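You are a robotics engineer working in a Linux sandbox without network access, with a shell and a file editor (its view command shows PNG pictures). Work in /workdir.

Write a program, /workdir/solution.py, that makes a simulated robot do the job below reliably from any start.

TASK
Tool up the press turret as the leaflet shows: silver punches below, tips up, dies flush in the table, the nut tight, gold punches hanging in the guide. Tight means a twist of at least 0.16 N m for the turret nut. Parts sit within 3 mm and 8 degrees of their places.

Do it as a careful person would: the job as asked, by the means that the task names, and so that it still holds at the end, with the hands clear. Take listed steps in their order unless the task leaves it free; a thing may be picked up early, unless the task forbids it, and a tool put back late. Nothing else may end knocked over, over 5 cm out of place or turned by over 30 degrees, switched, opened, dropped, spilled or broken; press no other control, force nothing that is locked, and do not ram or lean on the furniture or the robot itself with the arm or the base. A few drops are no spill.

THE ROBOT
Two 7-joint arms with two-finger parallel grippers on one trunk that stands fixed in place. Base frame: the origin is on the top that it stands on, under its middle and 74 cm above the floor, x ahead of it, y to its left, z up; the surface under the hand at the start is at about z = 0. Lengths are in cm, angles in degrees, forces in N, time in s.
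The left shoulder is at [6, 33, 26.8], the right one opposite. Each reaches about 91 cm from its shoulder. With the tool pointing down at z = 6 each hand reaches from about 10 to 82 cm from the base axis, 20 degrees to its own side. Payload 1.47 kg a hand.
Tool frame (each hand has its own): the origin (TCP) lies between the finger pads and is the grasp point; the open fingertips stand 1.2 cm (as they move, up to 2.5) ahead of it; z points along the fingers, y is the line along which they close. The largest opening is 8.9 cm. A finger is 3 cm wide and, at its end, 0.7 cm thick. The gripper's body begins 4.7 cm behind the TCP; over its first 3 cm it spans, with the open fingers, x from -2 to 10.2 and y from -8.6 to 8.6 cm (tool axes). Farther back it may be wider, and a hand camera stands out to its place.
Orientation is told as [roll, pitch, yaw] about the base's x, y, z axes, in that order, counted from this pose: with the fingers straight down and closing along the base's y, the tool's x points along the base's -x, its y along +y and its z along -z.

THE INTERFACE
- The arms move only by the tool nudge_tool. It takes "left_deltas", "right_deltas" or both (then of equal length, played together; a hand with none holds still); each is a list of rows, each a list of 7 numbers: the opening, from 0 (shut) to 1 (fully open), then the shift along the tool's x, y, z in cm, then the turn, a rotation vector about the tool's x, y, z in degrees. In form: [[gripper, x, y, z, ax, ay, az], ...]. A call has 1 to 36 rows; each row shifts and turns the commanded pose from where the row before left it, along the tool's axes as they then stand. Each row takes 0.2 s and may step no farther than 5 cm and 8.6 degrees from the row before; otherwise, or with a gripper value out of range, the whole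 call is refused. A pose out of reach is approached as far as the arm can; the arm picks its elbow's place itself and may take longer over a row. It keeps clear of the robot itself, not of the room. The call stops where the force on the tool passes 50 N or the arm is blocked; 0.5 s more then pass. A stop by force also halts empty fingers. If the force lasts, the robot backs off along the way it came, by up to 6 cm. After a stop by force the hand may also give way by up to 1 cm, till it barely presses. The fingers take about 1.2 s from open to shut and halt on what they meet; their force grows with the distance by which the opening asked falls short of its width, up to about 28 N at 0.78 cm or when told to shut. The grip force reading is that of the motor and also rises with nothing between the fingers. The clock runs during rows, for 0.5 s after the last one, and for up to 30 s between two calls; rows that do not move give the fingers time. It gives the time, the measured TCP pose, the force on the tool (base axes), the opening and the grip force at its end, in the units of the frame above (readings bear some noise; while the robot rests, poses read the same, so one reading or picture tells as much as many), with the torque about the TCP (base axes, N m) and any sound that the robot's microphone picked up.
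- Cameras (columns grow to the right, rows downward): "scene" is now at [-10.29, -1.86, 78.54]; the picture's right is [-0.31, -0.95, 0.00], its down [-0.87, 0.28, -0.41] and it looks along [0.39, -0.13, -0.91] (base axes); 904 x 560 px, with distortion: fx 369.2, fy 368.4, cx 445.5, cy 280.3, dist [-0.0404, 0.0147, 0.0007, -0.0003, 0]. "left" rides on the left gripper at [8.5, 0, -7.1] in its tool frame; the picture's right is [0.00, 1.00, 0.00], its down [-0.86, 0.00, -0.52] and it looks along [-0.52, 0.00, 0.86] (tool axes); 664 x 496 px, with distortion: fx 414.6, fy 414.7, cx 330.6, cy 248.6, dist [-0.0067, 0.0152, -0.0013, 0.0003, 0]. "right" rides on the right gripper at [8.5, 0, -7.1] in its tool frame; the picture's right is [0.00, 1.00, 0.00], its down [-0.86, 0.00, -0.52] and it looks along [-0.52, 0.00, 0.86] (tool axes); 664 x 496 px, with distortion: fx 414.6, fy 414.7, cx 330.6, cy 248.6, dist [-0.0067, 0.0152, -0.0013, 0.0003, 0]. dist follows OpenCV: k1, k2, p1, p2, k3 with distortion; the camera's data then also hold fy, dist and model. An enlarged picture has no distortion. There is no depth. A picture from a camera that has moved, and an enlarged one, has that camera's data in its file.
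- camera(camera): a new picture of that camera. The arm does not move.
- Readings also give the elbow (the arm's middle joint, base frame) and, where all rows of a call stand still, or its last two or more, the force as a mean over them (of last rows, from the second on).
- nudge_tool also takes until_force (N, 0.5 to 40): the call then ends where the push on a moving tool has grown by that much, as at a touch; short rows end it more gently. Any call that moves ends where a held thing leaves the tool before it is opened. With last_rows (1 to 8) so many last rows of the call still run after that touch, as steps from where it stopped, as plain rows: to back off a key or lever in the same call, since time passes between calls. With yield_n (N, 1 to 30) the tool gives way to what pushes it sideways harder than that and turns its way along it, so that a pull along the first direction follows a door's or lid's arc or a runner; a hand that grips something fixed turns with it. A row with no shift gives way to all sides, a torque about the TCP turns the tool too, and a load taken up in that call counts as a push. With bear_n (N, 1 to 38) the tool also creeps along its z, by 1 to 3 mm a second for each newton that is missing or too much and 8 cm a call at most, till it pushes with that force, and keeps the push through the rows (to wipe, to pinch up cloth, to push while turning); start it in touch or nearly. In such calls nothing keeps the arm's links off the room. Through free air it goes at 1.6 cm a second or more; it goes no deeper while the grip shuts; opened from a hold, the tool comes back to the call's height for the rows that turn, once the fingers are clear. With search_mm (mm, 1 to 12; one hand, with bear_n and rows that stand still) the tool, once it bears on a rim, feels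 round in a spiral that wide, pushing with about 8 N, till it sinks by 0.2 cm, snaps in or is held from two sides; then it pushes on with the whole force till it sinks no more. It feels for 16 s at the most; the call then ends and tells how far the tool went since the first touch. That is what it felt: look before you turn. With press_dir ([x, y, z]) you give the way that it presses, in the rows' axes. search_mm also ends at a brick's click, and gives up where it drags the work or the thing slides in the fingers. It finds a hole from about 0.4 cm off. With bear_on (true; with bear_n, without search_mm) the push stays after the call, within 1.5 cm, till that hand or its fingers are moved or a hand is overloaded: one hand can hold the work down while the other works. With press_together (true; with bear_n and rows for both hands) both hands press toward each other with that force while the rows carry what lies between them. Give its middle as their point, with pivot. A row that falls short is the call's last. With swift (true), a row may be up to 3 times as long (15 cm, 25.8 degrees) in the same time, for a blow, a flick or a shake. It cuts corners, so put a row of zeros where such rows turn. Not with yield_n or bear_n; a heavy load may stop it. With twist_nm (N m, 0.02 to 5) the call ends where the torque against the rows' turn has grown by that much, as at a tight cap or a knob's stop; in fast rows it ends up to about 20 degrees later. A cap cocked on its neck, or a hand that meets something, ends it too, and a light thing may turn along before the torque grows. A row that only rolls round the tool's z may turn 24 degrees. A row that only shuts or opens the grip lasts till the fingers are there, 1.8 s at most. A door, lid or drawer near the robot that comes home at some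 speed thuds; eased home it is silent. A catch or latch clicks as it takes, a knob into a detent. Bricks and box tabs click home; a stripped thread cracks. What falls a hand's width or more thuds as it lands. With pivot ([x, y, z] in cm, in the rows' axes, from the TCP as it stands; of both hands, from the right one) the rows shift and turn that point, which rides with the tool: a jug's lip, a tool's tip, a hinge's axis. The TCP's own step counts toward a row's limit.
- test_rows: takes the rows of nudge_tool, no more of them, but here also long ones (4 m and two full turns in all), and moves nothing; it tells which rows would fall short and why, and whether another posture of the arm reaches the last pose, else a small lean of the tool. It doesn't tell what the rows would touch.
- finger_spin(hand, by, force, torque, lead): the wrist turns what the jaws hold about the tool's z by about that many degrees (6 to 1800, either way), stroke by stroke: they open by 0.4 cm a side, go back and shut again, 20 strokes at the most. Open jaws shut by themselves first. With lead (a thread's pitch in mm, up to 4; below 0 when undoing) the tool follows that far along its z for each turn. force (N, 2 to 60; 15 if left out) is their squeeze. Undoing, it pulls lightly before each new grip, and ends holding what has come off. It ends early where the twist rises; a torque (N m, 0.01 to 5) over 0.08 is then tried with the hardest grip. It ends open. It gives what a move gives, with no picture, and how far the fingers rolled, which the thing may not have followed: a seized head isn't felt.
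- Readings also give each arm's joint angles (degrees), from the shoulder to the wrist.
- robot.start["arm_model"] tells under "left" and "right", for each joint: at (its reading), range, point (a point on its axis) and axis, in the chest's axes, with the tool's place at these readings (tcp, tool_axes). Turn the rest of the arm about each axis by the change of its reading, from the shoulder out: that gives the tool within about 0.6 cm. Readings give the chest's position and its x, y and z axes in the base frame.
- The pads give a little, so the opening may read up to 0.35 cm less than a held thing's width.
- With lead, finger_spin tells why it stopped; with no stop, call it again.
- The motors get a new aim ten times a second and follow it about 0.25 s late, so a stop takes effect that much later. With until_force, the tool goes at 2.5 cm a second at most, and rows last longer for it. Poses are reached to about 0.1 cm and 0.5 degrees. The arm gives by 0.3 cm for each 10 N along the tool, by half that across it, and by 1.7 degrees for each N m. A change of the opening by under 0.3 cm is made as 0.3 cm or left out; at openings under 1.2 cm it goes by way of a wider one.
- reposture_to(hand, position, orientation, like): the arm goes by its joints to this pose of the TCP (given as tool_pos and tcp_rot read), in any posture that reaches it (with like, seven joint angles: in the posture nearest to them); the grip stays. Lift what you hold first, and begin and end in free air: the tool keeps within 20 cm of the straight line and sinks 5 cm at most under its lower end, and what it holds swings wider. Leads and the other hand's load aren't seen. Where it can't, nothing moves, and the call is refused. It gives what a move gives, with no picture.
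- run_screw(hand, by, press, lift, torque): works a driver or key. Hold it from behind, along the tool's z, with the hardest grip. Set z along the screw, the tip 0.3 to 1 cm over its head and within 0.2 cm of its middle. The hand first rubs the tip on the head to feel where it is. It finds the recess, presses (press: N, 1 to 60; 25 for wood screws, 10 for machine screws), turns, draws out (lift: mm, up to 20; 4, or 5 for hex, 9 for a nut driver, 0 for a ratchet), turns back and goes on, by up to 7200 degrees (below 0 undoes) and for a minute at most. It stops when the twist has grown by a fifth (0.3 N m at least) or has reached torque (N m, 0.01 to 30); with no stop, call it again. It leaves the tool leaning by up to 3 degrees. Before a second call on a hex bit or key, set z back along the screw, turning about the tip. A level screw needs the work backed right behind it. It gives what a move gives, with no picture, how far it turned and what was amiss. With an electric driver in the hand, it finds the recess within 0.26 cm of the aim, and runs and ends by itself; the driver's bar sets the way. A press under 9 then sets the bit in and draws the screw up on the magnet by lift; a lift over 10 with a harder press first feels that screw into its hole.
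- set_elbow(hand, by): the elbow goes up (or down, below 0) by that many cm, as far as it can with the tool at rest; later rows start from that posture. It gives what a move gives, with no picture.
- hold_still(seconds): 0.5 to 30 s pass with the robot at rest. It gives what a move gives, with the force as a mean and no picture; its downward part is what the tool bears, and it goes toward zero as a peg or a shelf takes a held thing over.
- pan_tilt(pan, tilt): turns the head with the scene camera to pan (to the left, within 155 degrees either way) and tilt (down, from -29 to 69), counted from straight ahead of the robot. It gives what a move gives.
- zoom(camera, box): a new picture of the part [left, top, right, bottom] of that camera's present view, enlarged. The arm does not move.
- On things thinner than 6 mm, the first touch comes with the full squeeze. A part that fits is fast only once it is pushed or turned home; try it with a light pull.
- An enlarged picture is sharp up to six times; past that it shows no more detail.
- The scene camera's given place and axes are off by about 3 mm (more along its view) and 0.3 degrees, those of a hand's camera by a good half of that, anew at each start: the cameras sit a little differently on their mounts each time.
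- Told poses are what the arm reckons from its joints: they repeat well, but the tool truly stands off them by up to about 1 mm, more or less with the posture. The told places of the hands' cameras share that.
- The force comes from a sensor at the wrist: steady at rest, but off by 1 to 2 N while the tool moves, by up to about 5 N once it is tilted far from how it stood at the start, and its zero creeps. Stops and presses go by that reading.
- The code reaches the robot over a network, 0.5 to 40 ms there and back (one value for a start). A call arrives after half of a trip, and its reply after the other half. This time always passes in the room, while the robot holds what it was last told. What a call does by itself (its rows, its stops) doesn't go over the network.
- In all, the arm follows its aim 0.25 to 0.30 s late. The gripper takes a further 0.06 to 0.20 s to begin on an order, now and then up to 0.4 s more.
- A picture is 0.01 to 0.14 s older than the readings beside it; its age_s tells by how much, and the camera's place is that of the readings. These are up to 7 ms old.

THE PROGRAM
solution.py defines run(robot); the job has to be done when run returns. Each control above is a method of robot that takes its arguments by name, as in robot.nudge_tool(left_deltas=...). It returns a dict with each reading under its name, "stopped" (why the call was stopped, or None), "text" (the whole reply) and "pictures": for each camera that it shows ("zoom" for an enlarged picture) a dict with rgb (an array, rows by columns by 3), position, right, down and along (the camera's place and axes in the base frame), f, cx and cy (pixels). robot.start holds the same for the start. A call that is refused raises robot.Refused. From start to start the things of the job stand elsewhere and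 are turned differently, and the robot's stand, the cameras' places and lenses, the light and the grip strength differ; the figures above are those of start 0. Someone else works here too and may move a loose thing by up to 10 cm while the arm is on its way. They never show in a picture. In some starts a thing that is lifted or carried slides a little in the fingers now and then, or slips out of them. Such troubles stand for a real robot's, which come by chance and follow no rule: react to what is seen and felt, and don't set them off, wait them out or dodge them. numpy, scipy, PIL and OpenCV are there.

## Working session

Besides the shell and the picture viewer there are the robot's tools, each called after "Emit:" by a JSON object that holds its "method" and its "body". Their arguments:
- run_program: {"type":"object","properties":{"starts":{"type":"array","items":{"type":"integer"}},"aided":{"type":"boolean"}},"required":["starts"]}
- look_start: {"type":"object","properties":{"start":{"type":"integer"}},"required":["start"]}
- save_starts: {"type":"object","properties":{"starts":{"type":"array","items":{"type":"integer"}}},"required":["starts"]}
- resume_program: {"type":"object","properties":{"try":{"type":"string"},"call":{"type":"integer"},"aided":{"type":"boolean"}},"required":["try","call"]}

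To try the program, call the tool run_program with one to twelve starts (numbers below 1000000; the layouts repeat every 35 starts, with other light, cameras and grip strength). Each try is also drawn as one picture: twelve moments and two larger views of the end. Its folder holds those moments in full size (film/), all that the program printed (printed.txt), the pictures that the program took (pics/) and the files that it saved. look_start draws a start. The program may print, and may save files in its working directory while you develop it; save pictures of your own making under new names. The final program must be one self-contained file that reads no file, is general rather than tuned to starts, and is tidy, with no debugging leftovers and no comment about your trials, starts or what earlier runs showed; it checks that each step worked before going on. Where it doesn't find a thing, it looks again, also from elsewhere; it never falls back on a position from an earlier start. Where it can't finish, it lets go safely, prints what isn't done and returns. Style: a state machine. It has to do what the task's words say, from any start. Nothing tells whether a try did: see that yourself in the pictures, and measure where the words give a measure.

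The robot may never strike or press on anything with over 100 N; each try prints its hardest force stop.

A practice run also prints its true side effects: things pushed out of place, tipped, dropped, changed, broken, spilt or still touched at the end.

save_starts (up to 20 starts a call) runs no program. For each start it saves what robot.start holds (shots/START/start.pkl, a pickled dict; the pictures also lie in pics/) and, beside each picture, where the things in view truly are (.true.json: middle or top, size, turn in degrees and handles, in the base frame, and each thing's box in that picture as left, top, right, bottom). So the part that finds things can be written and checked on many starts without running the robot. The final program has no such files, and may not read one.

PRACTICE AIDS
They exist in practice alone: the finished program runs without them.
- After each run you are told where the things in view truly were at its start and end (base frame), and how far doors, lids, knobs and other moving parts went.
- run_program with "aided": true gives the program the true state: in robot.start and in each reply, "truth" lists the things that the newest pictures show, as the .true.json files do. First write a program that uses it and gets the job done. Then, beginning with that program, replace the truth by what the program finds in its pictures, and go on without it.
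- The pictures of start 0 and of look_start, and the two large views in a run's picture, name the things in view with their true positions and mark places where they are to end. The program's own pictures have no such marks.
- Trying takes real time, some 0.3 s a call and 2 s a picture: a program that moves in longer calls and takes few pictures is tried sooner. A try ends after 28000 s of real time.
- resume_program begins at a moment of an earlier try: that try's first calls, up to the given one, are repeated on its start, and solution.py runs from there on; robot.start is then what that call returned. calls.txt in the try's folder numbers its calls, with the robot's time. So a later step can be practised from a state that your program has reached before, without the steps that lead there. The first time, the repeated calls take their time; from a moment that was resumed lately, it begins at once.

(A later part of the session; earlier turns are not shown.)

```bash
cd /workdir && ls && wc -l src/*.py && cat build.sh && cat devrun.py
```

```text
__pycache__
bak
build.sh
collect.py
det.py
dev.py
devh.py
devp.py
devrun.py
devv.py
lg.sh
lib.py
lst.py
mont.py
pics
record.py
rect.py
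runs
shots
solution.py
src
start0
t1.py
t10.py
t11.py
t12.py
t13.py
t14.py
t15.py
t16.py
t17.py
t18.py
t19.py
t2.py
t20.py
t21.py
t22.py
t23.py
t24.py
t25.py
t26.py
t27.py
t3.py
t30.py
t31.py
t32.py
t33.py
t34.py
t35.py
t36.py
t37.py
t38.py
t39.py
t4.py
t40.py
t41.py
t42.py
t43.py
t44.py
t45.py
t5.py
t6.py
t7.py
t8.py
t9.py
tmp
    17 src/p0_head.py
    78 src/p1_geom.py
   162 src/p2_shapes.py
   248 src/p3_vision.py
   100 src/p4_arm.py
    90 src/p5_room.py
   166 src/p6_hand.py
   120 src/p7_rig.py
   286 src/p8_find.py
   286 src/p9_plan.py
   389 src/pa_job.py
  1942 total
#!/bin/sh
cd /workdir; cat src/p*.py > lib.py
"""dev driver: logs, pickles the job after each state (state_CALLS.pkl), can resume"""
import sys; sys.path.insert(0,'/workdir')
from devh import *
import lib, glob, os, traceback
from lib import *
def save(job,state,robot):
    pickle.dump((job,state.__name__ if state else None,robot.n),open(f'state_{robot.n:04d}.pkl','wb'))
def attach(job,robot):
    job.robot=job.rig.robot=robot
    for h in job.rig.hands: h.robot=robot; h.__dict__.setdefault('barred',[]); h.__dict__.setdefault('misreading',np.zeros(3))
    job.room.__dict__.setdefault('doubted',[])
    job.rig.own_parts=Obstacles(job.room.robot_parts)
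def drive(robot,resume=None,until=None,hook=None,verbose=()):
    out=sys.stdout; quiet(); robot=Counted(robot); t0=time.time(); hooks()
    if resume:
        job,name,robot.n=pickle.load(open(resume,'rb')); attach(job,robot); state=getattr(job,name) if name else None
        for h in job.rig.hands: h.note(robot.start) if f'{h.side}_tool_pos' in robot.start else None
    else:
        job=Job(robot); state=job.prepare
    if hook: state=hook(job,state)
    try:
        while state:
            robot.verbose=state.__name__ in verbose
            print(f'== [{robot.n}] t={robot.clock:.0f} real={time.time()-t0:.0f} {state.__name__}',job.held.shape.name if job.held else '',job.hand.side if job.hand else '')
            name=state.__name__; sb=job.setbacks
            state=job.step(state)
            if name=='search': print('\n'.join(f'     {t.shape.name} {t.middle} lean {lean(t.pose):.0f}' for t in job.room.loose))
            if name=='choose' and job.plans:
                p=job.plans[0][0]; print('     plan',p.thing.shape.name,p.thing.middle,p.hand.side,'yaw %.0f lean %.0f'%(attitude(p.tool)[0],np.linalg.norm(attitude(p.tool)[1])),p.opening,job.plans[0][1])
            save(job,state,robot)
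            if until and until(job,state): break
    except Exception:
        traceback.print_exc(file=sys.stdout); print('CRASH',traceback.format_exc()[-300:],file=out)
    print(f'left: {dict((s.name,c) for s,c in job.to_fit().items())} setbacks {job.setbacks} real {time.time()-t0:.0f}',file=out)
def hooks():
    f0=lib.fit
    def f(shape,pose,views,*a,**k):
        r=f0(shape,pose,views,*a,**k)
        if sys._getframe(1).f_code.co_name not in ('sightings','register','<genexpr>','best_fit'):
            print(f'      fit {sys._getframe(1).f_code.co_name} {shape.name}: {r.pose[:3,3]} lean {lean(r.pose):.1f} yaw {heading(r.pose[:3,0]):.1f} score {r.score:.2f}/{r.core:.2f} moved {r.pose[:3,3]-pose[:3,3]} {turn_of(r.pose@inverse(pose))}')
        return r
    lib.fit=f
    b0=lib.best_fit
    def bf(shape,*a,**k):
        r=b0(shape,*a,**k); print(f'      best {sys._getframe(1).f_code.co_name} {shape.name}: {r.pose[:3,3]} lean {lean(r.pose):.1f} score {r.score:.2f}/{r.core:.2f}'); return r
    lib.best_fit=bf
    def wrapm(name):
        m0=getattr(Hand,name)
        def m(h,*a,**k):
            r=m0(h,*a,**k); e=h.pose[:3,3]-a[0][:3,3] if name!='grip' else ''
            print(f'      {name} [{h.robot.n}] at {h.pose[:3,3]} err {e} F {h.force} T {h.torque} w {h.width} {h.stopped or ""}'); return r
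        setattr(Hand,name,m)
    for n in ('feel','settle','grip'): wrapm(n)
    e0=lib.examine
    def ex(rig,point,shapes):
        r=e0(rig,point,shapes); print('      examine',point,'->',r and (r.shape.name,r.middle,round(lean(r.pose)))); return r
    lib.examine=ex
```

```bash
cd /workdir && cat src/p9_plan.py
```

```text
# ---------------------------------------------------------------------------------------------------------------------
# Planning: how to take a part, and how to bring it to its seat or, for a better grip, to a free place
# ---------------------------------------------------------------------------------------------------------------------

@dataclass(eq=False)
class Kind:
    """Where the parts of one shape belong, and how they are held.  Heights count from a part's foot."""
    shape: Shape
    spots: list                                         # its places in the receiver's frame, seen from above
    receiver: Shape
    seat: float                                         # the height of its foot over the receiver's
    entry: float                                        # how far over its seat it meets the receiver
    width: float                                        # between the fingers
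    band: tuple                                         # the stretch that has this width
    sunk: float                                         # up to here the receiver is in the fingers' way
    holds: list                                         # the grips that suit the seat, the best first: see `grips`
    rights_itself: float = 0                            # from this lean it settles on its foot
    most_drop: float = 1.4                              # up to this far over its seat the receiver guides it

    def drop(self, grip):
        """How far over its seat the part has to be let go from this grip (the tool's pose in its frame)."""
        tips = place(grip, [(x, 0, fingertip(self.width)) for x in (-1.5, 1.5)])
        return max(0.0, self.sunk + 0.12 - tips[:, 2].min())

    def rests(self):
        """The tilts with which it may be put down: those that leave it standing, and then the one of lying."""
        standing = sorted({0, self.rights_itself / 2, self.rights_itself})
        return [standing, [{LOWER: 94, UPPER: 86}.get(self.shape, 90)]] if self.shape.round else [standing]


MIDDLE = [np.zeros(3)]
LEAFLET_ORDER = [
    Kind(LOWER, STATIONS, HUB, 1.6, 2.4, 1.4, (1.45, 4.75), 2.4,
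         [(-25, 2.7, 0), (-32, 2.7, 0), (-18, 2.9, -0.45), (12, 3.5, 0.45), (-40, 2.7, 0), (-40, 1.6, 0), (-32, 1.6, 0)]),
    Kind(TABLE, MIDDLE, HUB, 5.8, 12.8, 3.3, (3.0, 7.06), 5.8, [(0, 5.6, 0), (-9, 5.4, 0), (9, 5.4, 0)], 12),
    Kind(DIE, STATIONS, TABLE, 1.2, 1.8, 2.4, (0.08, 1.72), 1.8,
         [(-6, 0.85, 0), (6, 0.85, 0), (0, 0.95, -0.45), (0, 0.95, 0.45), (-15, 0.8, 0), (15, 0.8, 0)], 25),
    Kind(GUIDE, MIDDLE, HUB, 13.0, 5.6, 3.3, (2.0, 3.46), 2.0, [(0, 2.25, 0), (-9, 2.25, 0), (9, 2.25, 0)], 12),
    Kind(NUT, MIDDLE, HUB, 16.6, 2.0, 3.2, (0.52, 1.68), 0.0, [(0, 0.55, 0)], 20),
    Kind(UPPER, STATIONS, GUIDE, -3.8, 5.8, 1.9, (5.9, 6.7), 5.8,
         [(0, 5.65, 0), (-15, 5.4, 0), (15, 5.4, 0), (-30, 4.8, 0), (30, 4.8, 0), (-40, 4.8, 0), (40, 4.8, 0), (-50, 4.4, 0),
          (50, 4.4, 0)], most_drop=2.3)]
KINDS = {kind.shape: kind for kind in LEAFLET_ORDER}
SPINS = [turn(Z, 7.5 * k) for k in range(48)]
MOST_TILT = 62                                          # of the hand
HOVER = 1.6                                             # a part is lined up this far over its receiver
RELEASE_GAP = 0.8                                       # by how much the fingers open to let go


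@functools.lru_cache(maxsize=None)
def grips(width, band, slant, depth, offset=0):
    """Poses of the tool, in a part's frame, that take it by its sides along the band; the best first.

    The tool stands at this slant to the part, its fingers reach down to this height, and their tips' middle lies about
    this far off the part's axis.
    """
    tip, sine, options = fingertip(width), abs(math.sin(math.radians(slant))), []
    axis = np.outer(np.arange(band[0] + 0.025, band[1], 0.05), Z)
    grip = raised(DOWN @ turn(Y, slant) @ shift(0, 0, -tip), depth + 1.5 * sine)
    for sideways in np.arange(-2.4, 2.5, 0.15):
        x, _, z = place(inverse(shift(sideways, 0, 0) @ grip), axis).T
        touch = (np.abs(x) < 1.3) & (z < tip - 0.2 * sine) & (z > tip - 3)
        if 0.05 * touch.sum() > 0.55:
            firmness = min(0.05 * touch.sum(), 2.0) - 0.2 * abs(x[touch].mean()) - 0.8 * abs(sideways - offset)
            options.append((-firmness, shift(sideways, 0, 0) @ grip))
    return [grip for _, grip in easiest(options)]


def end_grips(shape, way, sideways):
    """Poses of the tool, in a part's frame, that take it by its two ends; the deepest first."""
    return [shift(shape.length / 2 * Z) @ turn(X, 90 * way) @ shift(sideways, 0, beyond - fingertip(shape.length))
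            for beyond in (0.5, 0.35, 0.2)]


def by_the_ends(grip):
    return abs(grip[2, 1]) > 0.7


def levelled(thing):
    """The thing's pose, turned about its own axis till its y is level."""
    return placed(turn(Z, heading(thing.pose[:3, 2])) @ turn(Y, lean(thing.pose)), thing.pose[:3, 3])


def levelling(grip):
    """The turns about its own axis that let a tilted part be held from above, with a level line of closing."""
    if by_the_ends(grip):
        return [turn(Z, -heading(grip[:3, 2]))]
    return [turn(Z, degrees - heading(grip[:3, 1])) for degrees in (90, -90)]


def way_in(tool):
    """The direction from which the fingers come round a part: from above, but square to the line of their closing."""
    return unit(Z - tool[2, 1] * tool[:3, 1])


@dataclass
class Picking:
    thing: Thing
    hand: Hand
    tool: np.ndarray
    grip: np.ndarray                                    # the tool's pose in the part's frame
    opening: float
    width: float                                        # of the part between the fingers, at the most
    least: float                                        # and at the least

    def hover(self):
        """The tool's pose with the fingers over the thing."""
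        rise = place(self.thing.pose, self.thing.shape.skin)[:, 2].max() + 1.5 - place(self.tool, hand_boxes(2.0)[2])[:, 2].min()
        return shift(max(6.0, rise) * way_in(self.tool)) @ self.tool


class Planner:
    def __init__(self, rig):
        self.rig, self.room = rig, rig.room

    def with_postures(self, options, hands, obstacles, most):
        """Adds a hand and its effort to the options (effort, tool pose, ...), till each hand has enough of them."""
        found = []
        for hand in hands:
            reached = ((effort + self.rig.effort(hand, tool, obstacles), hand, tool, *rest) for effort, tool, *rest in easiest(options))
            found += itertools.islice((option for option in reached if option[0] < 25), most)
        return easiest(found)

    def pickings(self, thing, choices, hands, width, least=None):
        """(effort, picking) for the ways to take the thing from any side, with the first of these grips that clears the floor."""
        obstacles, options = self.room.obstacles(without=[thing]).above(self.room.floor(thing.middle) + 0.1), []
        ends = [np.eye(4), shift(DIE.length * Z) @ turn(Y, 180)] if thing.shape is DIE else [np.eye(4)]
        for end, spin in itertools.product(ends, SPINS[::2] if choices else ()):
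            pose = levelled(thing) @ end @ spin
            tool = pose @ choices[0]
            if angle_between(tool[:3, 2], -Z) > MOST_TILT or abs(tool[2, 1]) > 0.2:
                continue
            grip = next((grip for grip in choices if self.room.fingers_over_floor(pose @ grip, width) > 0.15), None)
            if grip is not None:
                tool = pose @ grip
                effort, opening = min((crowding(obstacles.to_gripper(tool, width + gap)) + extra, width + gap)
                                      for gap, extra in ((2.0, 0), (1.1, 0.5), (0.7, 6)))
                options.append((effort + 3 * abs(tool[2, 1]), tool, grip if thing.shape.round else inverse(thing.pose) @ tool, opening))
        return [(effort + 0.5 * (hand is not self.rig.working), Picking(thing, hand, *rest, width, least or width))
                for effort, hand, *rest in self.with_postures(options, hands, obstacles, 5)]

    # ----- straight to the seat

    def receiver(self, kind):
        return next(thing for thing in (self.room.hub, *self.room.fitted) if thing.shape is kind.receiver)

    def free_spots(self, kind):
        """Those near the robot come first, as not every hand and grip gets there."""
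        pose = self.receiver(kind).pose
        return [spot for spot in sorted(kind.spots, key=lambda spot: place(pose, spot)[0]) if not any(
            thing.shape is kind.shape and flat_distance(thing.middle, place(pose, spot)) < 1.5 for thing in self.room.fitted)]

    def seatings(self, kind, spot, grip, hand, reserve=0.0):
        """(effort, hand, tool pose, seat in the receiver's frame) for the ways to seat a part that is held with this grip."""
        drop = kind.drop(grip)
        if drop > kind.most_drop - reserve or by_the_ends(grip):
            return []
        receiver, options = self.receiver(kind).pose, []
        obstacles = self.room.obstacles().above(receiver[2, 3] + kind.seat + kind.sunk + 0.1)
        for spin in SPINS if kind.shape.round else [turn(Z, 72 * k) for k in range(5)]:
            seat = shift(spot + kind.seat * Z) @ spin
            tool, hovering = receiver @ seat @ shift(drop * Z) @ grip, receiver @ seat @ shift((kind.entry + HOVER) * Z)
            effort = crowding(obstacles.to_gripper(tool, kind.width + RELEASE_GAP))
            if kind.spots is STATIONS:
                sight = line((hovering @ grip @ hand.mount)[:3, 3], Thing(kind.shape, hovering).middle, 0.5)[0]
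                effort += 10 * max(0.0, 1.6 - self.room.hub.gap(sight).min())
            options.append((effort, tool, seat))
        return self.with_postures(options, [hand], obstacles, 6)

    def direct(self, things):
        """(effort, picking) for the ways to take one of these like things straight to a seat."""
        kind, options = KINDS[things[0].shape], []
        for spot in self.free_spots(kind):
            known = {}

            def seating(hand, grip):
                key = hand, grip.tobytes()
                if key not in known:
                    known[key] = min((option[0] for option in self.seatings(kind, spot, grip, hand, 0.2)), default=math.inf)
                return known[key]

            for rank, hold in enumerate(kind.holds):
                if options and options[0][0] < 0.5 * rank + 2.5:
                    break
                choices = grips(kind.width, kind.band, *hold)
                hands = [hand for hand in self.rig.hands if not kind.shape.round or seating(hand, choices[0]) < math.inf]
                options = easiest(options + [(effort + 0.5 * rank + seating(picking.hand, picking.grip), picking)
                                             for thing in things if hands
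                                             for effort, picking in self.pickings(thing, choices, hands, kind.width)])
            if options:
                break
        return options

    # ----- by way of a free place

    def free_places(self, without=()):
        """Places on the floor with room all round, the best first."""
        places = floor_places(self.room, 3.0)
        beyond = self.room.beyond_mat(places)
        places = places[(beyond < -3.5) | ((beyond > 4) & (beyond < 9) & (np.abs(places[:, 0] - self.room.mat.pose[0, 3]) < 10))]
        points = self.room.obstacles(without).points[::3, :2]
        room = np.array([np.linalg.norm(points - spot[:2], axis=1).min() for spot in places])
        merit = np.minimum(room, 9) - 2 * (places[:, 2] < MAT_TOP) - 0.04 * np.abs(places[:, 1])
        return [places[k] for k in np.argsort(-merit) if room[k] > 3]

    def settings(self, kind, grip, hand, tilts, without=()):
        """Yields (tool pose, the part's pose) for ways to set a held part down, leaning by one of the tilts."""
        obstacles, width = self.room.obstacles(without), kind.shape.length if by_the_ends(grip) else kind.width
        for spot in self.free_places(without)[:14]:
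            options = []
            for tilt, spin in itertools.product(tilts, SPINS[::4]):
                pose = shift(spot) @ spin @ resting(kind.shape, tilt, 0)
                pose = min((pose @ roll for roll in ([np.eye(4)] if tilt == 0 else levelling(grip))), key=lambda p: (p @ grip)[2, 2])
                tool = pose @ grip
                fall = max(0.0, 0.08 - self.room.fingers_over_floor(tool, width))
                if angle_between(tool[:3, 2], -Z) <= MOST_TILT + 6 and fall < 0.5:
                    gap = min(obstacles.to_gripper(tool, width + 1.2), obstacles.to_part(kind.shape, pose) - 1)
                    options.append((crowding(gap - 0.5) + 0.02 * (tilt if tilt < 45 else 0) + 2 * fall, tool, pose))
            for effort, _, tool, pose in self.with_postures(options, [hand], obstacles, 12):
                if effort < 4:
                    yield tool, pose

    def stagings(self, kind, grip, hand, tilts, without=()):
        """Yields those settings from which the part can be taken on to its seat."""
        loose = self.room.loose
        for tool, pose in itertools.islice(self.settings(kind, grip, hand, tilts, without), 40):
            standing = lean(pose) < 45
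            thing = Thing(kind.shape, placed(aligned(pose, Z), (*pose[:2, 3], self.room.floor(pose[:3, 3]))) if standing else pose)
            self.room.loose = [other for other in loose if other not in without]
            try:
                onward = self.direct([thing])
                good = onward and onward[0][0] < 12 or not standing and next(self.detours(thing, 1), None)
            finally:
                self.room.loose = loose
            if good:
                yield tool, pose

    def upright_first(self, thing, choices, width, least=None):
        """The pickings for several choices of grips, the more upright the hand the better."""
        return easiest([(effort + angle_between(picking.tool[:3, 2], -Z) / 40, picking) for choice in choices
                        for effort, picking in self.pickings(thing, choice, self.rig.hands, width, least)[:2]])

    def firm_pickings(self, thing):
        """(effort, picking) for the ways to take the thing by its band, at any slant."""
        kind = KINDS[thing.shape]
        holds = itertools.product(range(-120, 121, 15), (kind.holds[0][1], kind.band[0] + 0.1))
        return self.upright_first(thing, [grips(kind.width, kind.band, *hold) for hold in holds], kind.width)

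    def odd_pickings(self, thing):
        """(effort, picking) for the ways to take a fallen thing wherever there is room for the fingers."""
        shape = thing.shape
        if not shape.round or not 45 < lean(thing.pose) < 135:
            return []
        holds = itertools.product((-120, -105, -90, -75, -60, 60, 75, 90, 105, 120), np.arange(-1.6, shape.length - 1, 0.6))
        sides = [grips(2 * shape.radius, (0.1, shape.length - 0.1), *hold) for hold in holds]
        ends = [end_grips(shape, way, sideways) for way in (1, -1) for sideways in np.linspace(-1.1, 1.1, 5)]
        return easiest(self.upright_first(thing, sides, 2 * shape.radius, 0.8) + self.upright_first(thing, ends, shape.length))

    def detours(self, thing, depth=2):
        """Yields (picking, tilts) for ways to put the thing down, leaning by one of the tilts, where it is better to take."""
        kind, options = KINDS[thing.shape], self.firm_pickings(thing)
        for tilts in kind.rests()[:depth]:
            for _, picking in options[:14]:
                if next(self.stagings(kind, picking.grip, picking.hand, tilts, [thing]), None):
                    yield picking, tilts

    def removals(self, thing):
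        """Yields (picking, tilts) for ways to get the thing out of a tight place, as it stands or lies."""
        kind = KINDS[thing.shape]
        tilts = kind.rests()[0 if lean(thing.pose) < 45 else -1]
        for _, picking in easiest(self.firm_pickings(thing) + self.odd_pickings(thing))[:14]:
            if next(self.settings(kind, picking.grip, picking.hand, tilts, [thing]), None):
                yield picking, tilts

    def plans(self, things):
        """Some (picking, tilts) that get one of these like things nearer to its seat; without tilts it goes right there."""
        def distance(other):
            return min(flat_distance(other.middle, thing.middle) for thing in things)

        neighbours = sorted((other for other in self.room.loose if other not in things and distance(other) < 10), key=distance)
        plans = [(picking, None) for _, picking in self.direct(things)[:8]]
        for find, among in ((self.detours, things), (self.removals, things), (self.removals, neighbours)):
            plans = plans or list(itertools.islice(itertools.chain.from_iterable(map(find, among)), 3))
        return plans
```

```bash
cd /workdir && cat src/pa_job.py
```

```text
# ---------------------------------------------------------------------------------------------------------------------
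# The job, as a state machine: each state is a method that returns the next one
# ---------------------------------------------------------------------------------------------------------------------

MOST_SETBACKS = 36
SEATED = 0.3                                            # a part counts as seated up to this far over its seat
THREAD_PITCH, THREAD_LENGTH = 1.75, 1.3                 # mm, cm
TIGHT = 0.26                                            # N m, with a reserve over the 0.16 that are asked for


class Job:
    def __init__(self, robot):
        self.robot, self.rig = robot, Rig(robot)
        self.room, self.planner = self.rig.room, Planner(self.rig)
        self.plans = []                                 # (picking, tilts to set the part down with, or None to seat it)
        self.picking = self.tilts = None
        self.held = None                                # the part in the hand, with its pose in the tool's frame
        self.seat = self.goal = None                    # its seat in the receiver's frame, and as the hand's camera sees it
        self.calibrated, self.confirmed = [], None
        self.nut_tight = False
        self.surveys = self.setbacks = self.tries = 0

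    @property
    def hand(self):
        return self.rig.working

    @property
    def kind(self):
        return KINDS[self.picking.thing.shape]

    def to_fit(self):
        """How many parts of each shape are not in the turret yet, in the leaflet's order."""
        return collections.Counter({kind.shape: len(kind.spots) for kind in LEAFLET_ORDER}) - collections.Counter(
            thing.shape for thing in self.room.fitted)

    def step(self, state):
        try:
            return state()
        except (Setback, self.robot.Refused) as setback:
            print(f"{state.__name__}: {setback}")
            self.setbacks += 1
            if state == self.give_up:
                return self.report
            return self.recover if self.setbacks <= MOST_SETBACKS else self.give_up

    # ----- getting to know the room

    def prepare(self):
        self.rig.unfold()
        find_fixtures(self.rig, (0, -15, 15)[int(self.setbacks) % 3])
        return self.calibrate

    def calibrate(self):
        for hand in self.rig.hands[::-1]:
            if hand not in self.calibrated:
                calibrate(self.rig, hand, not self.calibrated)
                self.calibrated.append(hand)
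        return self.search

    def search(self):
        """Finds all loose parts anew; where some stay unseen, it looks on the turret and from other places."""
        known, self.room.loose = self.room.loose, []
        for _ in range(2):
            self.surveys += 1
            missing = spot_parts(self.rig, survey(self.rig, self.surveys - 1), self.to_fit(), known)
            if self.picking and self.kind.shape is next(iter(self.to_fit()), None) and self.kind.shape in missing:
                self.search_turret()
            if len(self.room.loose) >= sum(self.to_fit().values()):
                break
        return self.choose

    def look_round_turret(self, kind, point, radius):
        views = self.rig.look_round(point, radius, slope=24)
        if kind.spots is STATIONS:
            register(self.planner.receiver(kind), [[view] for view in views])
        return views

    def search_turret(self):
        """A part that has left the fingers may have fallen into a seat or onto the turret."""
        kind, room = self.kind, self.room
        point = placed(room.hub.pose, (*room.hub.pose[:2, 3], room.floor(room.hub.middle)))[:3, 3]
        views = self.look_round_turret(kind, point + 2 * Z, 8.0)
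        for spot in self.planner.free_spots(kind):
            thing, height = over_seat(kind, self.planner.receiver(kind).pose @ shift(spot + kind.seat * Z), views)
            if thing:
                (room.fitted if height < SEATED and kind.shape is not NUT else room.loose).append(thing)
                return
        room.loose += filter(None, [part_near(room, views, point, 6.0, [kind.shape])])

    # ----- taking a part

    def choose(self):
        shape = next(iter(self.to_fit()), None)
        if shape is None:
            return self.inspect
        things = [thing for thing in self.room.loose if thing.shape is shape]
        if not things:
            raise Setback(f"no {shape.name} is to be seen")
        if shape is NUT and flat_distance(things[0].middle, self.room.hub.middle) < 0.5:
            return self.regrip_nut
        self.plans = self.planner.plans(things)
        if not self.plans:
            for hand in self.rig.hands:
                hand.barred.clear()
            self.room.doubted += [thing.middle for thing in things]
            raise Setback(f"there is no room to take a {shape.name}")
        return self.approach

    def approach(self):
        for self.picking, self.tilts in self.plans:
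            hand = self.picking.hand
            self.rig.use(hand)
            hand.opening = self.picking.opening
            with contextlib.suppress(NoWay):
                self.rig.travel(hand, self.picking.hover(), onward=[self.picking.tool])
                return self.sight
        self.setbacks += 0.25
        return self.choose if self.setbacks <= MOST_SETBACKS else self.give_up

    def sight(self):
        """Makes sure that the part is still there, and corrects the aim."""
        picking, thing, room = self.picking, self.picking.thing, self.room
        views = [self.hand.look(surroundings(thing.shape, thing.pose, 1.2))]
        prior, slack = thing.pose, (0.05, 0.05, 0.05, 1, 1, 2)
        height = room.height_over_floor(thing.shape, aligned(prior, Z))
        if lean(prior) < 3 and abs(height) < 0.3:
            prior, slack = raised(aligned(prior, Z), -height), (0.1, 0.1, 0.01, 0.1, 0.1, 2)
        poses = [prior @ turn(Z, spin) for spin in ([0] if thing.shape.round else range(-36, 36, 6))]
        seen = best_fit(thing.shape, poses, grid(0.6, 0.6, 0.06), 0.06, views, slack, starts=2)
        if seen.score > 0.33 and np.linalg.norm(turn_of(inverse(prior) @ seen.pose)) < 9:
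            picking.tool, thing.pose = seen.pose @ inverse(thing.pose) @ picking.tool, seen.pose
        elif thing is not self.confirmed:
            self.hand.rise()
            room.loose.remove(thing)
            self.confirmed = examine(self.rig, thing.middle, [thing.shape])
            if self.confirmed is None:
                raise Setback(f"the {thing.shape.name} is no longer where it was")
            room.loose.append(self.confirmed)
            return self.choose
        return self.take

    def bad_picking(self, complaint):
        self.hand.barred.append(self.picking.tool)
        self.room.doubted.append(self.picking.thing.middle)
        return Setback(complaint)

    def take(self):
        picking, hand, name = self.picking, self.hand, self.kind.shape.name
        hand.move(shift(-0.6 * way_in(picking.tool)) @ picking.hover(), pace=1.0, rest=0)
        if hand.feel(picking.tool, 6, pace=0.5):
            raise self.bad_picking(f"the fingers met something on their way to the {name}")
        hand.settle(picking.tool, 0.1)
        hand.grip(picking.width - 1.2 if picking.width > 4 else 0)
        if not hand.holds(picking.width, picking.least):
            hand.grip(picking.opening)
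            raise self.bad_picking(f"the fingers missed the {name}")
        self.room.loose.remove(picking.thing)
        pose = inverse(hand.pose) @ picking.tool @ inverse(picking.grip)
        self.held, self.tries = Thing(self.kind.shape, pose if by_the_ends(picking.grip) else between_fingers(pose)), 0
        hand.move(raised(hand.pose, 1.5), pace=0.6, rest=0)
        return self.carry if self.tilts is None else self.set_aside

    # ----- seating it

    def carry(self):
        kind, hand, grip = self.kind, self.hand, inverse(self.held.pose)
        for spot in self.planner.free_spots(kind):
            for _, _, tool, self.seat in self.planner.seatings(kind, spot, grip, hand)[:3]:
                with contextlib.suppress(NoWay):
                    self.rig.travel(hand, raised(tool, kind.entry - kind.drop(grip) + HOVER), self.held, onward=[tool])
                    return self.line_up
        return self.set_aside

    def line_up(self):
        """Sees the part and its receiver in one picture, so that the arm's errors do not count."""
        kind, hand, held, receiver = self.kind, self.hand, self.held, self.planner.receiver(self.kind)
        self.tries += 1
        if self.tries > 5:
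            raise Setback(f"the {kind.shape.name} does not go in")
        if not hand.holds(kind.width):
            raise Setback(f"the {kind.shape.name} has left its place between the fingers")
        mouth = place(receiver.pose @ self.seat, kind.entry * Z) + 2.5 * np.vstack([np.eye(3), -np.eye(3)])
        views = [hand.look(np.vstack([surroundings(held.shape, hand.pose @ held.pose, 1.2), mouth]))]
        before, seen = held.pose, in_fingers(held, hand, views)
        if seen.score < 0.25:
            raise Setback(f"the {kind.shape.name} is not to be made out in the fingers")
        held.pose = inverse(hand.pose) @ seen.pose
        if np.linalg.norm(place(held.pose, held.shape.skin) - place(before, held.shape.skin), axis=1).max() > 0.45 * self.tries:
            return self.carry
        self.goal = receiver.pose @ self.seat
        if kind.spots is STATIONS:
            seen = fit(receiver.shape, receiver.pose, views, (0.08, 0.08, 0.02, 0.05, 0.05, 0.5), reaches=WIDE)
            if seen.score < 0.15:
                raise Setback(f"the {receiver.shape.name} is not to be made out")
            self.goal = seen.pose @ self.seat
        return self.insert

    def over_goal(self, height):
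        """The tool's pose with the held part this high over its seat."""
        return raised(self.goal, height) @ inverse(self.held.pose)

    def height(self):
        return (self.hand.pose @ self.held.pose)[2, 3] - self.goal[2, 3]

    def insert(self):
        """Comes down in stages, each of which makes up for what the joints' friction has left of the one before."""
        kind, hand = self.kind, self.hand
        drop = kind.drop(inverse(self.held.pose))
        far_enough = THREAD_LENGTH + 0.3 if kind.shape is NUT else max(drop + 0.25, 0.7)
        for height in (1.0, 0.6, 0.3):
            hand.move(self.over_goal(kind.entry + height), pace=0.5)
        if kind.entry < 3 or not hand.feel(self.over_goal(drop + 0.8), 14, pace=0.4):
            hand.feel(self.over_goal(drop or -0.1), 6 if kind.shape is NUT else 12, pace=0.15)
        if self.height() > far_enough and hand.holds(kind.width) and self.tries > 2:
            hand.play(hand.still(4), bear_n=12, search_mm=3, press_dir=(-hand.pose[2, :3]).tolist())
        if not hand.holds(kind.width):
            raise Setback(f"the {kind.shape.name} has slipped from the fingers")
        if self.height() > far_enough:
            hand.move(raised(hand.pose, kind.entry + HOVER - self.height()), pace=0.8)
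            return self.line_up
        return self.tighten if kind.shape is NUT else self.release

    def tighten(self):
        hand, start = self.hand, self.hand.pose[2, 3]
        self.held = None
        for _ in range(8):
            hand.note(self.robot.finger_spin(hand=hand.side, by=900, lead=THREAD_PITCH, torque=TIGHT))
            if hand.stopped or start - hand.pose[2, 3] > THREAD_LENGTH + 0.1:
                break
        self.nut_tight = "twist" in (hand.stopped or "")
        return self.release

    def regrip_nut(self):
        """Goes on with a nut that is on its stud.  One that has jammed short of its seat is first undone by a turn."""
        nut = next(thing for thing in self.room.loose if thing.shape is NUT)
        hand, kind = self.picking.hand, self.kind
        seatings = self.planner.seatings(kind, MIDDLE[0], self.picking.grip, hand)
        if not seatings:
            raise Setback("the hand does not get to the nut on its stud")
        _, _, tool, self.seat = seatings[0]
        self.goal = self.room.hub.pose @ self.seat
        height = nut.pose[2, 3] - self.goal[2, 3]
        tool = raised(tool, height)
        self.rig.use(hand)
        hand.opening = kind.width + 2
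        self.rig.travel(hand, raised(tool, 4), onward=[tool])
        if hand.feel(tool, 6):
            raise Setback("the fingers met something on their way to the nut")
        hand.settle(tool, 0.05)
        hand.grip(0)
        self.room.loose.remove(nut)
        if self.nut_tight and height > SEATED:
            hand.note(self.robot.finger_spin(hand=hand.side, by=-360, lead=-THREAD_PITCH, torque=2 * TIGHT))
        return self.tighten

    def let_go(self):
        hand = self.hand
        hand.grip(min(hand.width, self.picking.width) + RELEASE_GAP)
        self.held = None
        hand.move(shift(2.5 * way_in(hand.pose)) @ hand.pose, raised(hand.pose, 6), pace=1.2)

    def release(self):
        self.let_go()
        self.tries = 0
        return self.check

    def check(self):
        """Sees whether the part has gone home."""
        kind, seat = self.kind, self.planner.receiver(self.kind).pose @ self.seat
        thing, height = over_seat(kind, self.goal, [self.hand.look(surroundings(kind.shape, self.goal, 1.2))])
        if thing is None or height > SEATED:
            self.hand.rise()
            views = self.look_round_turret(kind, Thing(kind.shape, seat).middle, kind.shape.radius + 4)
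            thing, height = over_seat(kind, seat, views)
        if thing and height <= SEATED and (self.nut_tight or kind.shape is not NUT):
            self.room.fitted.append(Thing(kind.shape, seat @ turn(Z, turn_of(inverse(seat) @ thing.pose)[2])))
            return self.choose
        if thing and kind.shape is DIE and self.tries < 2:
            return self.press
        raise Setback(f"the {kind.shape.name} is not home")

    def press(self):
        """Pushes a die that has stuck on its way down flush, with the shut fingers."""
        hand, kind = self.picking.hand, self.kind
        tool = raised(self.goal @ self.picking.grip, kind.drop(self.picking.grip) - 0.15)
        self.tries += 1
        self.rig.use(hand)
        hand.opening = 0
        self.rig.travel(hand, raised(tool, 3))
        hand.feel(tool, 25, pace=0.15)
        hand.opening = kind.width + RELEASE_GAP
        hand.move(raised(tool, 6), pace=1.2, rest=3)
        return self.check

    # ----- putting it down, to take it better

    def set_aside(self):
        kind, hand, held, planner = self.kind, self.hand, self.held, self.planner
        seen = in_fingers(held, hand, [hand.look(surroundings(held.shape, hand.pose @ held.pose, 2.5))],
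                          1.2 if hand.holds(kind.width) else 3.6)
        if seen.score > 0.35:
            held.pose = inverse(hand.pose) @ seen.pose
        self.setbacks += 0.25
        finders = [planner.stagings] * (kind.shape is next(iter(self.to_fit()))) + [planner.settings]
        choices = sorted(kind.rests(), key=lambda tilts: tilts != self.tilts)
        for tool, pose in itertools.chain(*(itertools.islice(find(kind, inverse(held.pose), hand, tilts), 5)
                                            for find in finders for tilts in choices)):
            with contextlib.suppress(NoWay):
                self.rig.travel(hand, raised(tool, 2.0 if seen.score > 0.35 else 5.0), held, onward=[tool])
                hand.feel(raised(tool, -0.6), 4, pace=0.12)
                self.let_go()
                hand.rise()
                found = examine(self.rig, Thing(kind.shape, pose).middle, [kind.shape])
                if found is None:
                    raise Setback(f"the {kind.shape.name} did not stay where it was put")
                self.room.loose.append(found)
                return self.choose if self.setbacks <= MOST_SETBACKS else self.give_up
        self.put_down()
        raise Setback(f"there was no good place for the {kind.shape.name}")

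    def put_down(self):
        """Lowers the held part onto a free place just as it is held."""
        hand = self.hand
        for spot in self.planner.free_places()[:8]:
            with contextlib.suppress(NoWay):
                middle = place(hand.pose, self.held.middle)
                self.rig.travel(hand, shift(spot + 9 * Z - middle) @ hand.pose, self.held)
                break
        hand.feel(raised(hand.pose, -hand.pose[2, 3]), 5)
        self.let_go()

    # ----- troubles, and the end

    def still_held(self):
        """Whether the part is between the fingers at all, once these have come to rest."""
        if self.held:
            self.hand.grip(self.hand.opening)
            if not self.hand.holds(FULL_OPENING, 0.5):
                self.held = None
        return self.held is not None

    def recover(self):
        """Gets the hand free and empty, and then looks at everything anew."""
        hand = self.hand
        if len(self.calibrated) < 2:
            self.rig.working = None
            return self.prepare
        if self.still_held():
            pose, hub = hand.pose @ self.held.pose, self.room.hub
            under = HUB.length + MAT_TOP if flat_distance(pose[:3, 3], hub.middle) < 2 else self.room.floor(pose[:3, 3])
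            hand.feel(raised(hand.pose, max(0.5, under + 2 - self.held.shape.lowest(pose))), 20, pace=0.5)
        if self.still_held():
            self.tilts = None
            return self.set_aside
        if hand:
            hand.opening = max(hand.width, hand.opening)
            hand.rise()
        return self.search

    def inspect(self):
        """With the hands clear of it, the turret has to show the parts on its top in their seats."""
        self.hand.rise()
        views = self.look_round_turret(KINDS[UPPER], self.planner.receiver(KINDS[UPPER]).middle, 7.0)
        for fitted in [thing for thing in self.room.fitted if thing.shape is UPPER]:
            thing, height = over_seat(KINDS[UPPER], fitted.pose, views)
            if thing is None or height > SEATED:
                self.room.fitted.remove(fitted)
                raise Setback("an upper punch is not home")
        self.rig.use(None)
        return self.report

    def give_up(self):
        if self.still_held():
            self.put_down()
        if self.hand:
            self.hand.rise()
        self.rig.use(None)
        return self.report

    def report(self):
        left = ", ".join(f"{count} x {shape.name}" for shape, count in self.to_fit().items())
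        print(f"Not done: {left} not fitted." if left else "The turret is tooled up.")


def run(robot):
    job = Job(robot)
    state = job.prepare
    while state:
        state = job.step(state)
```

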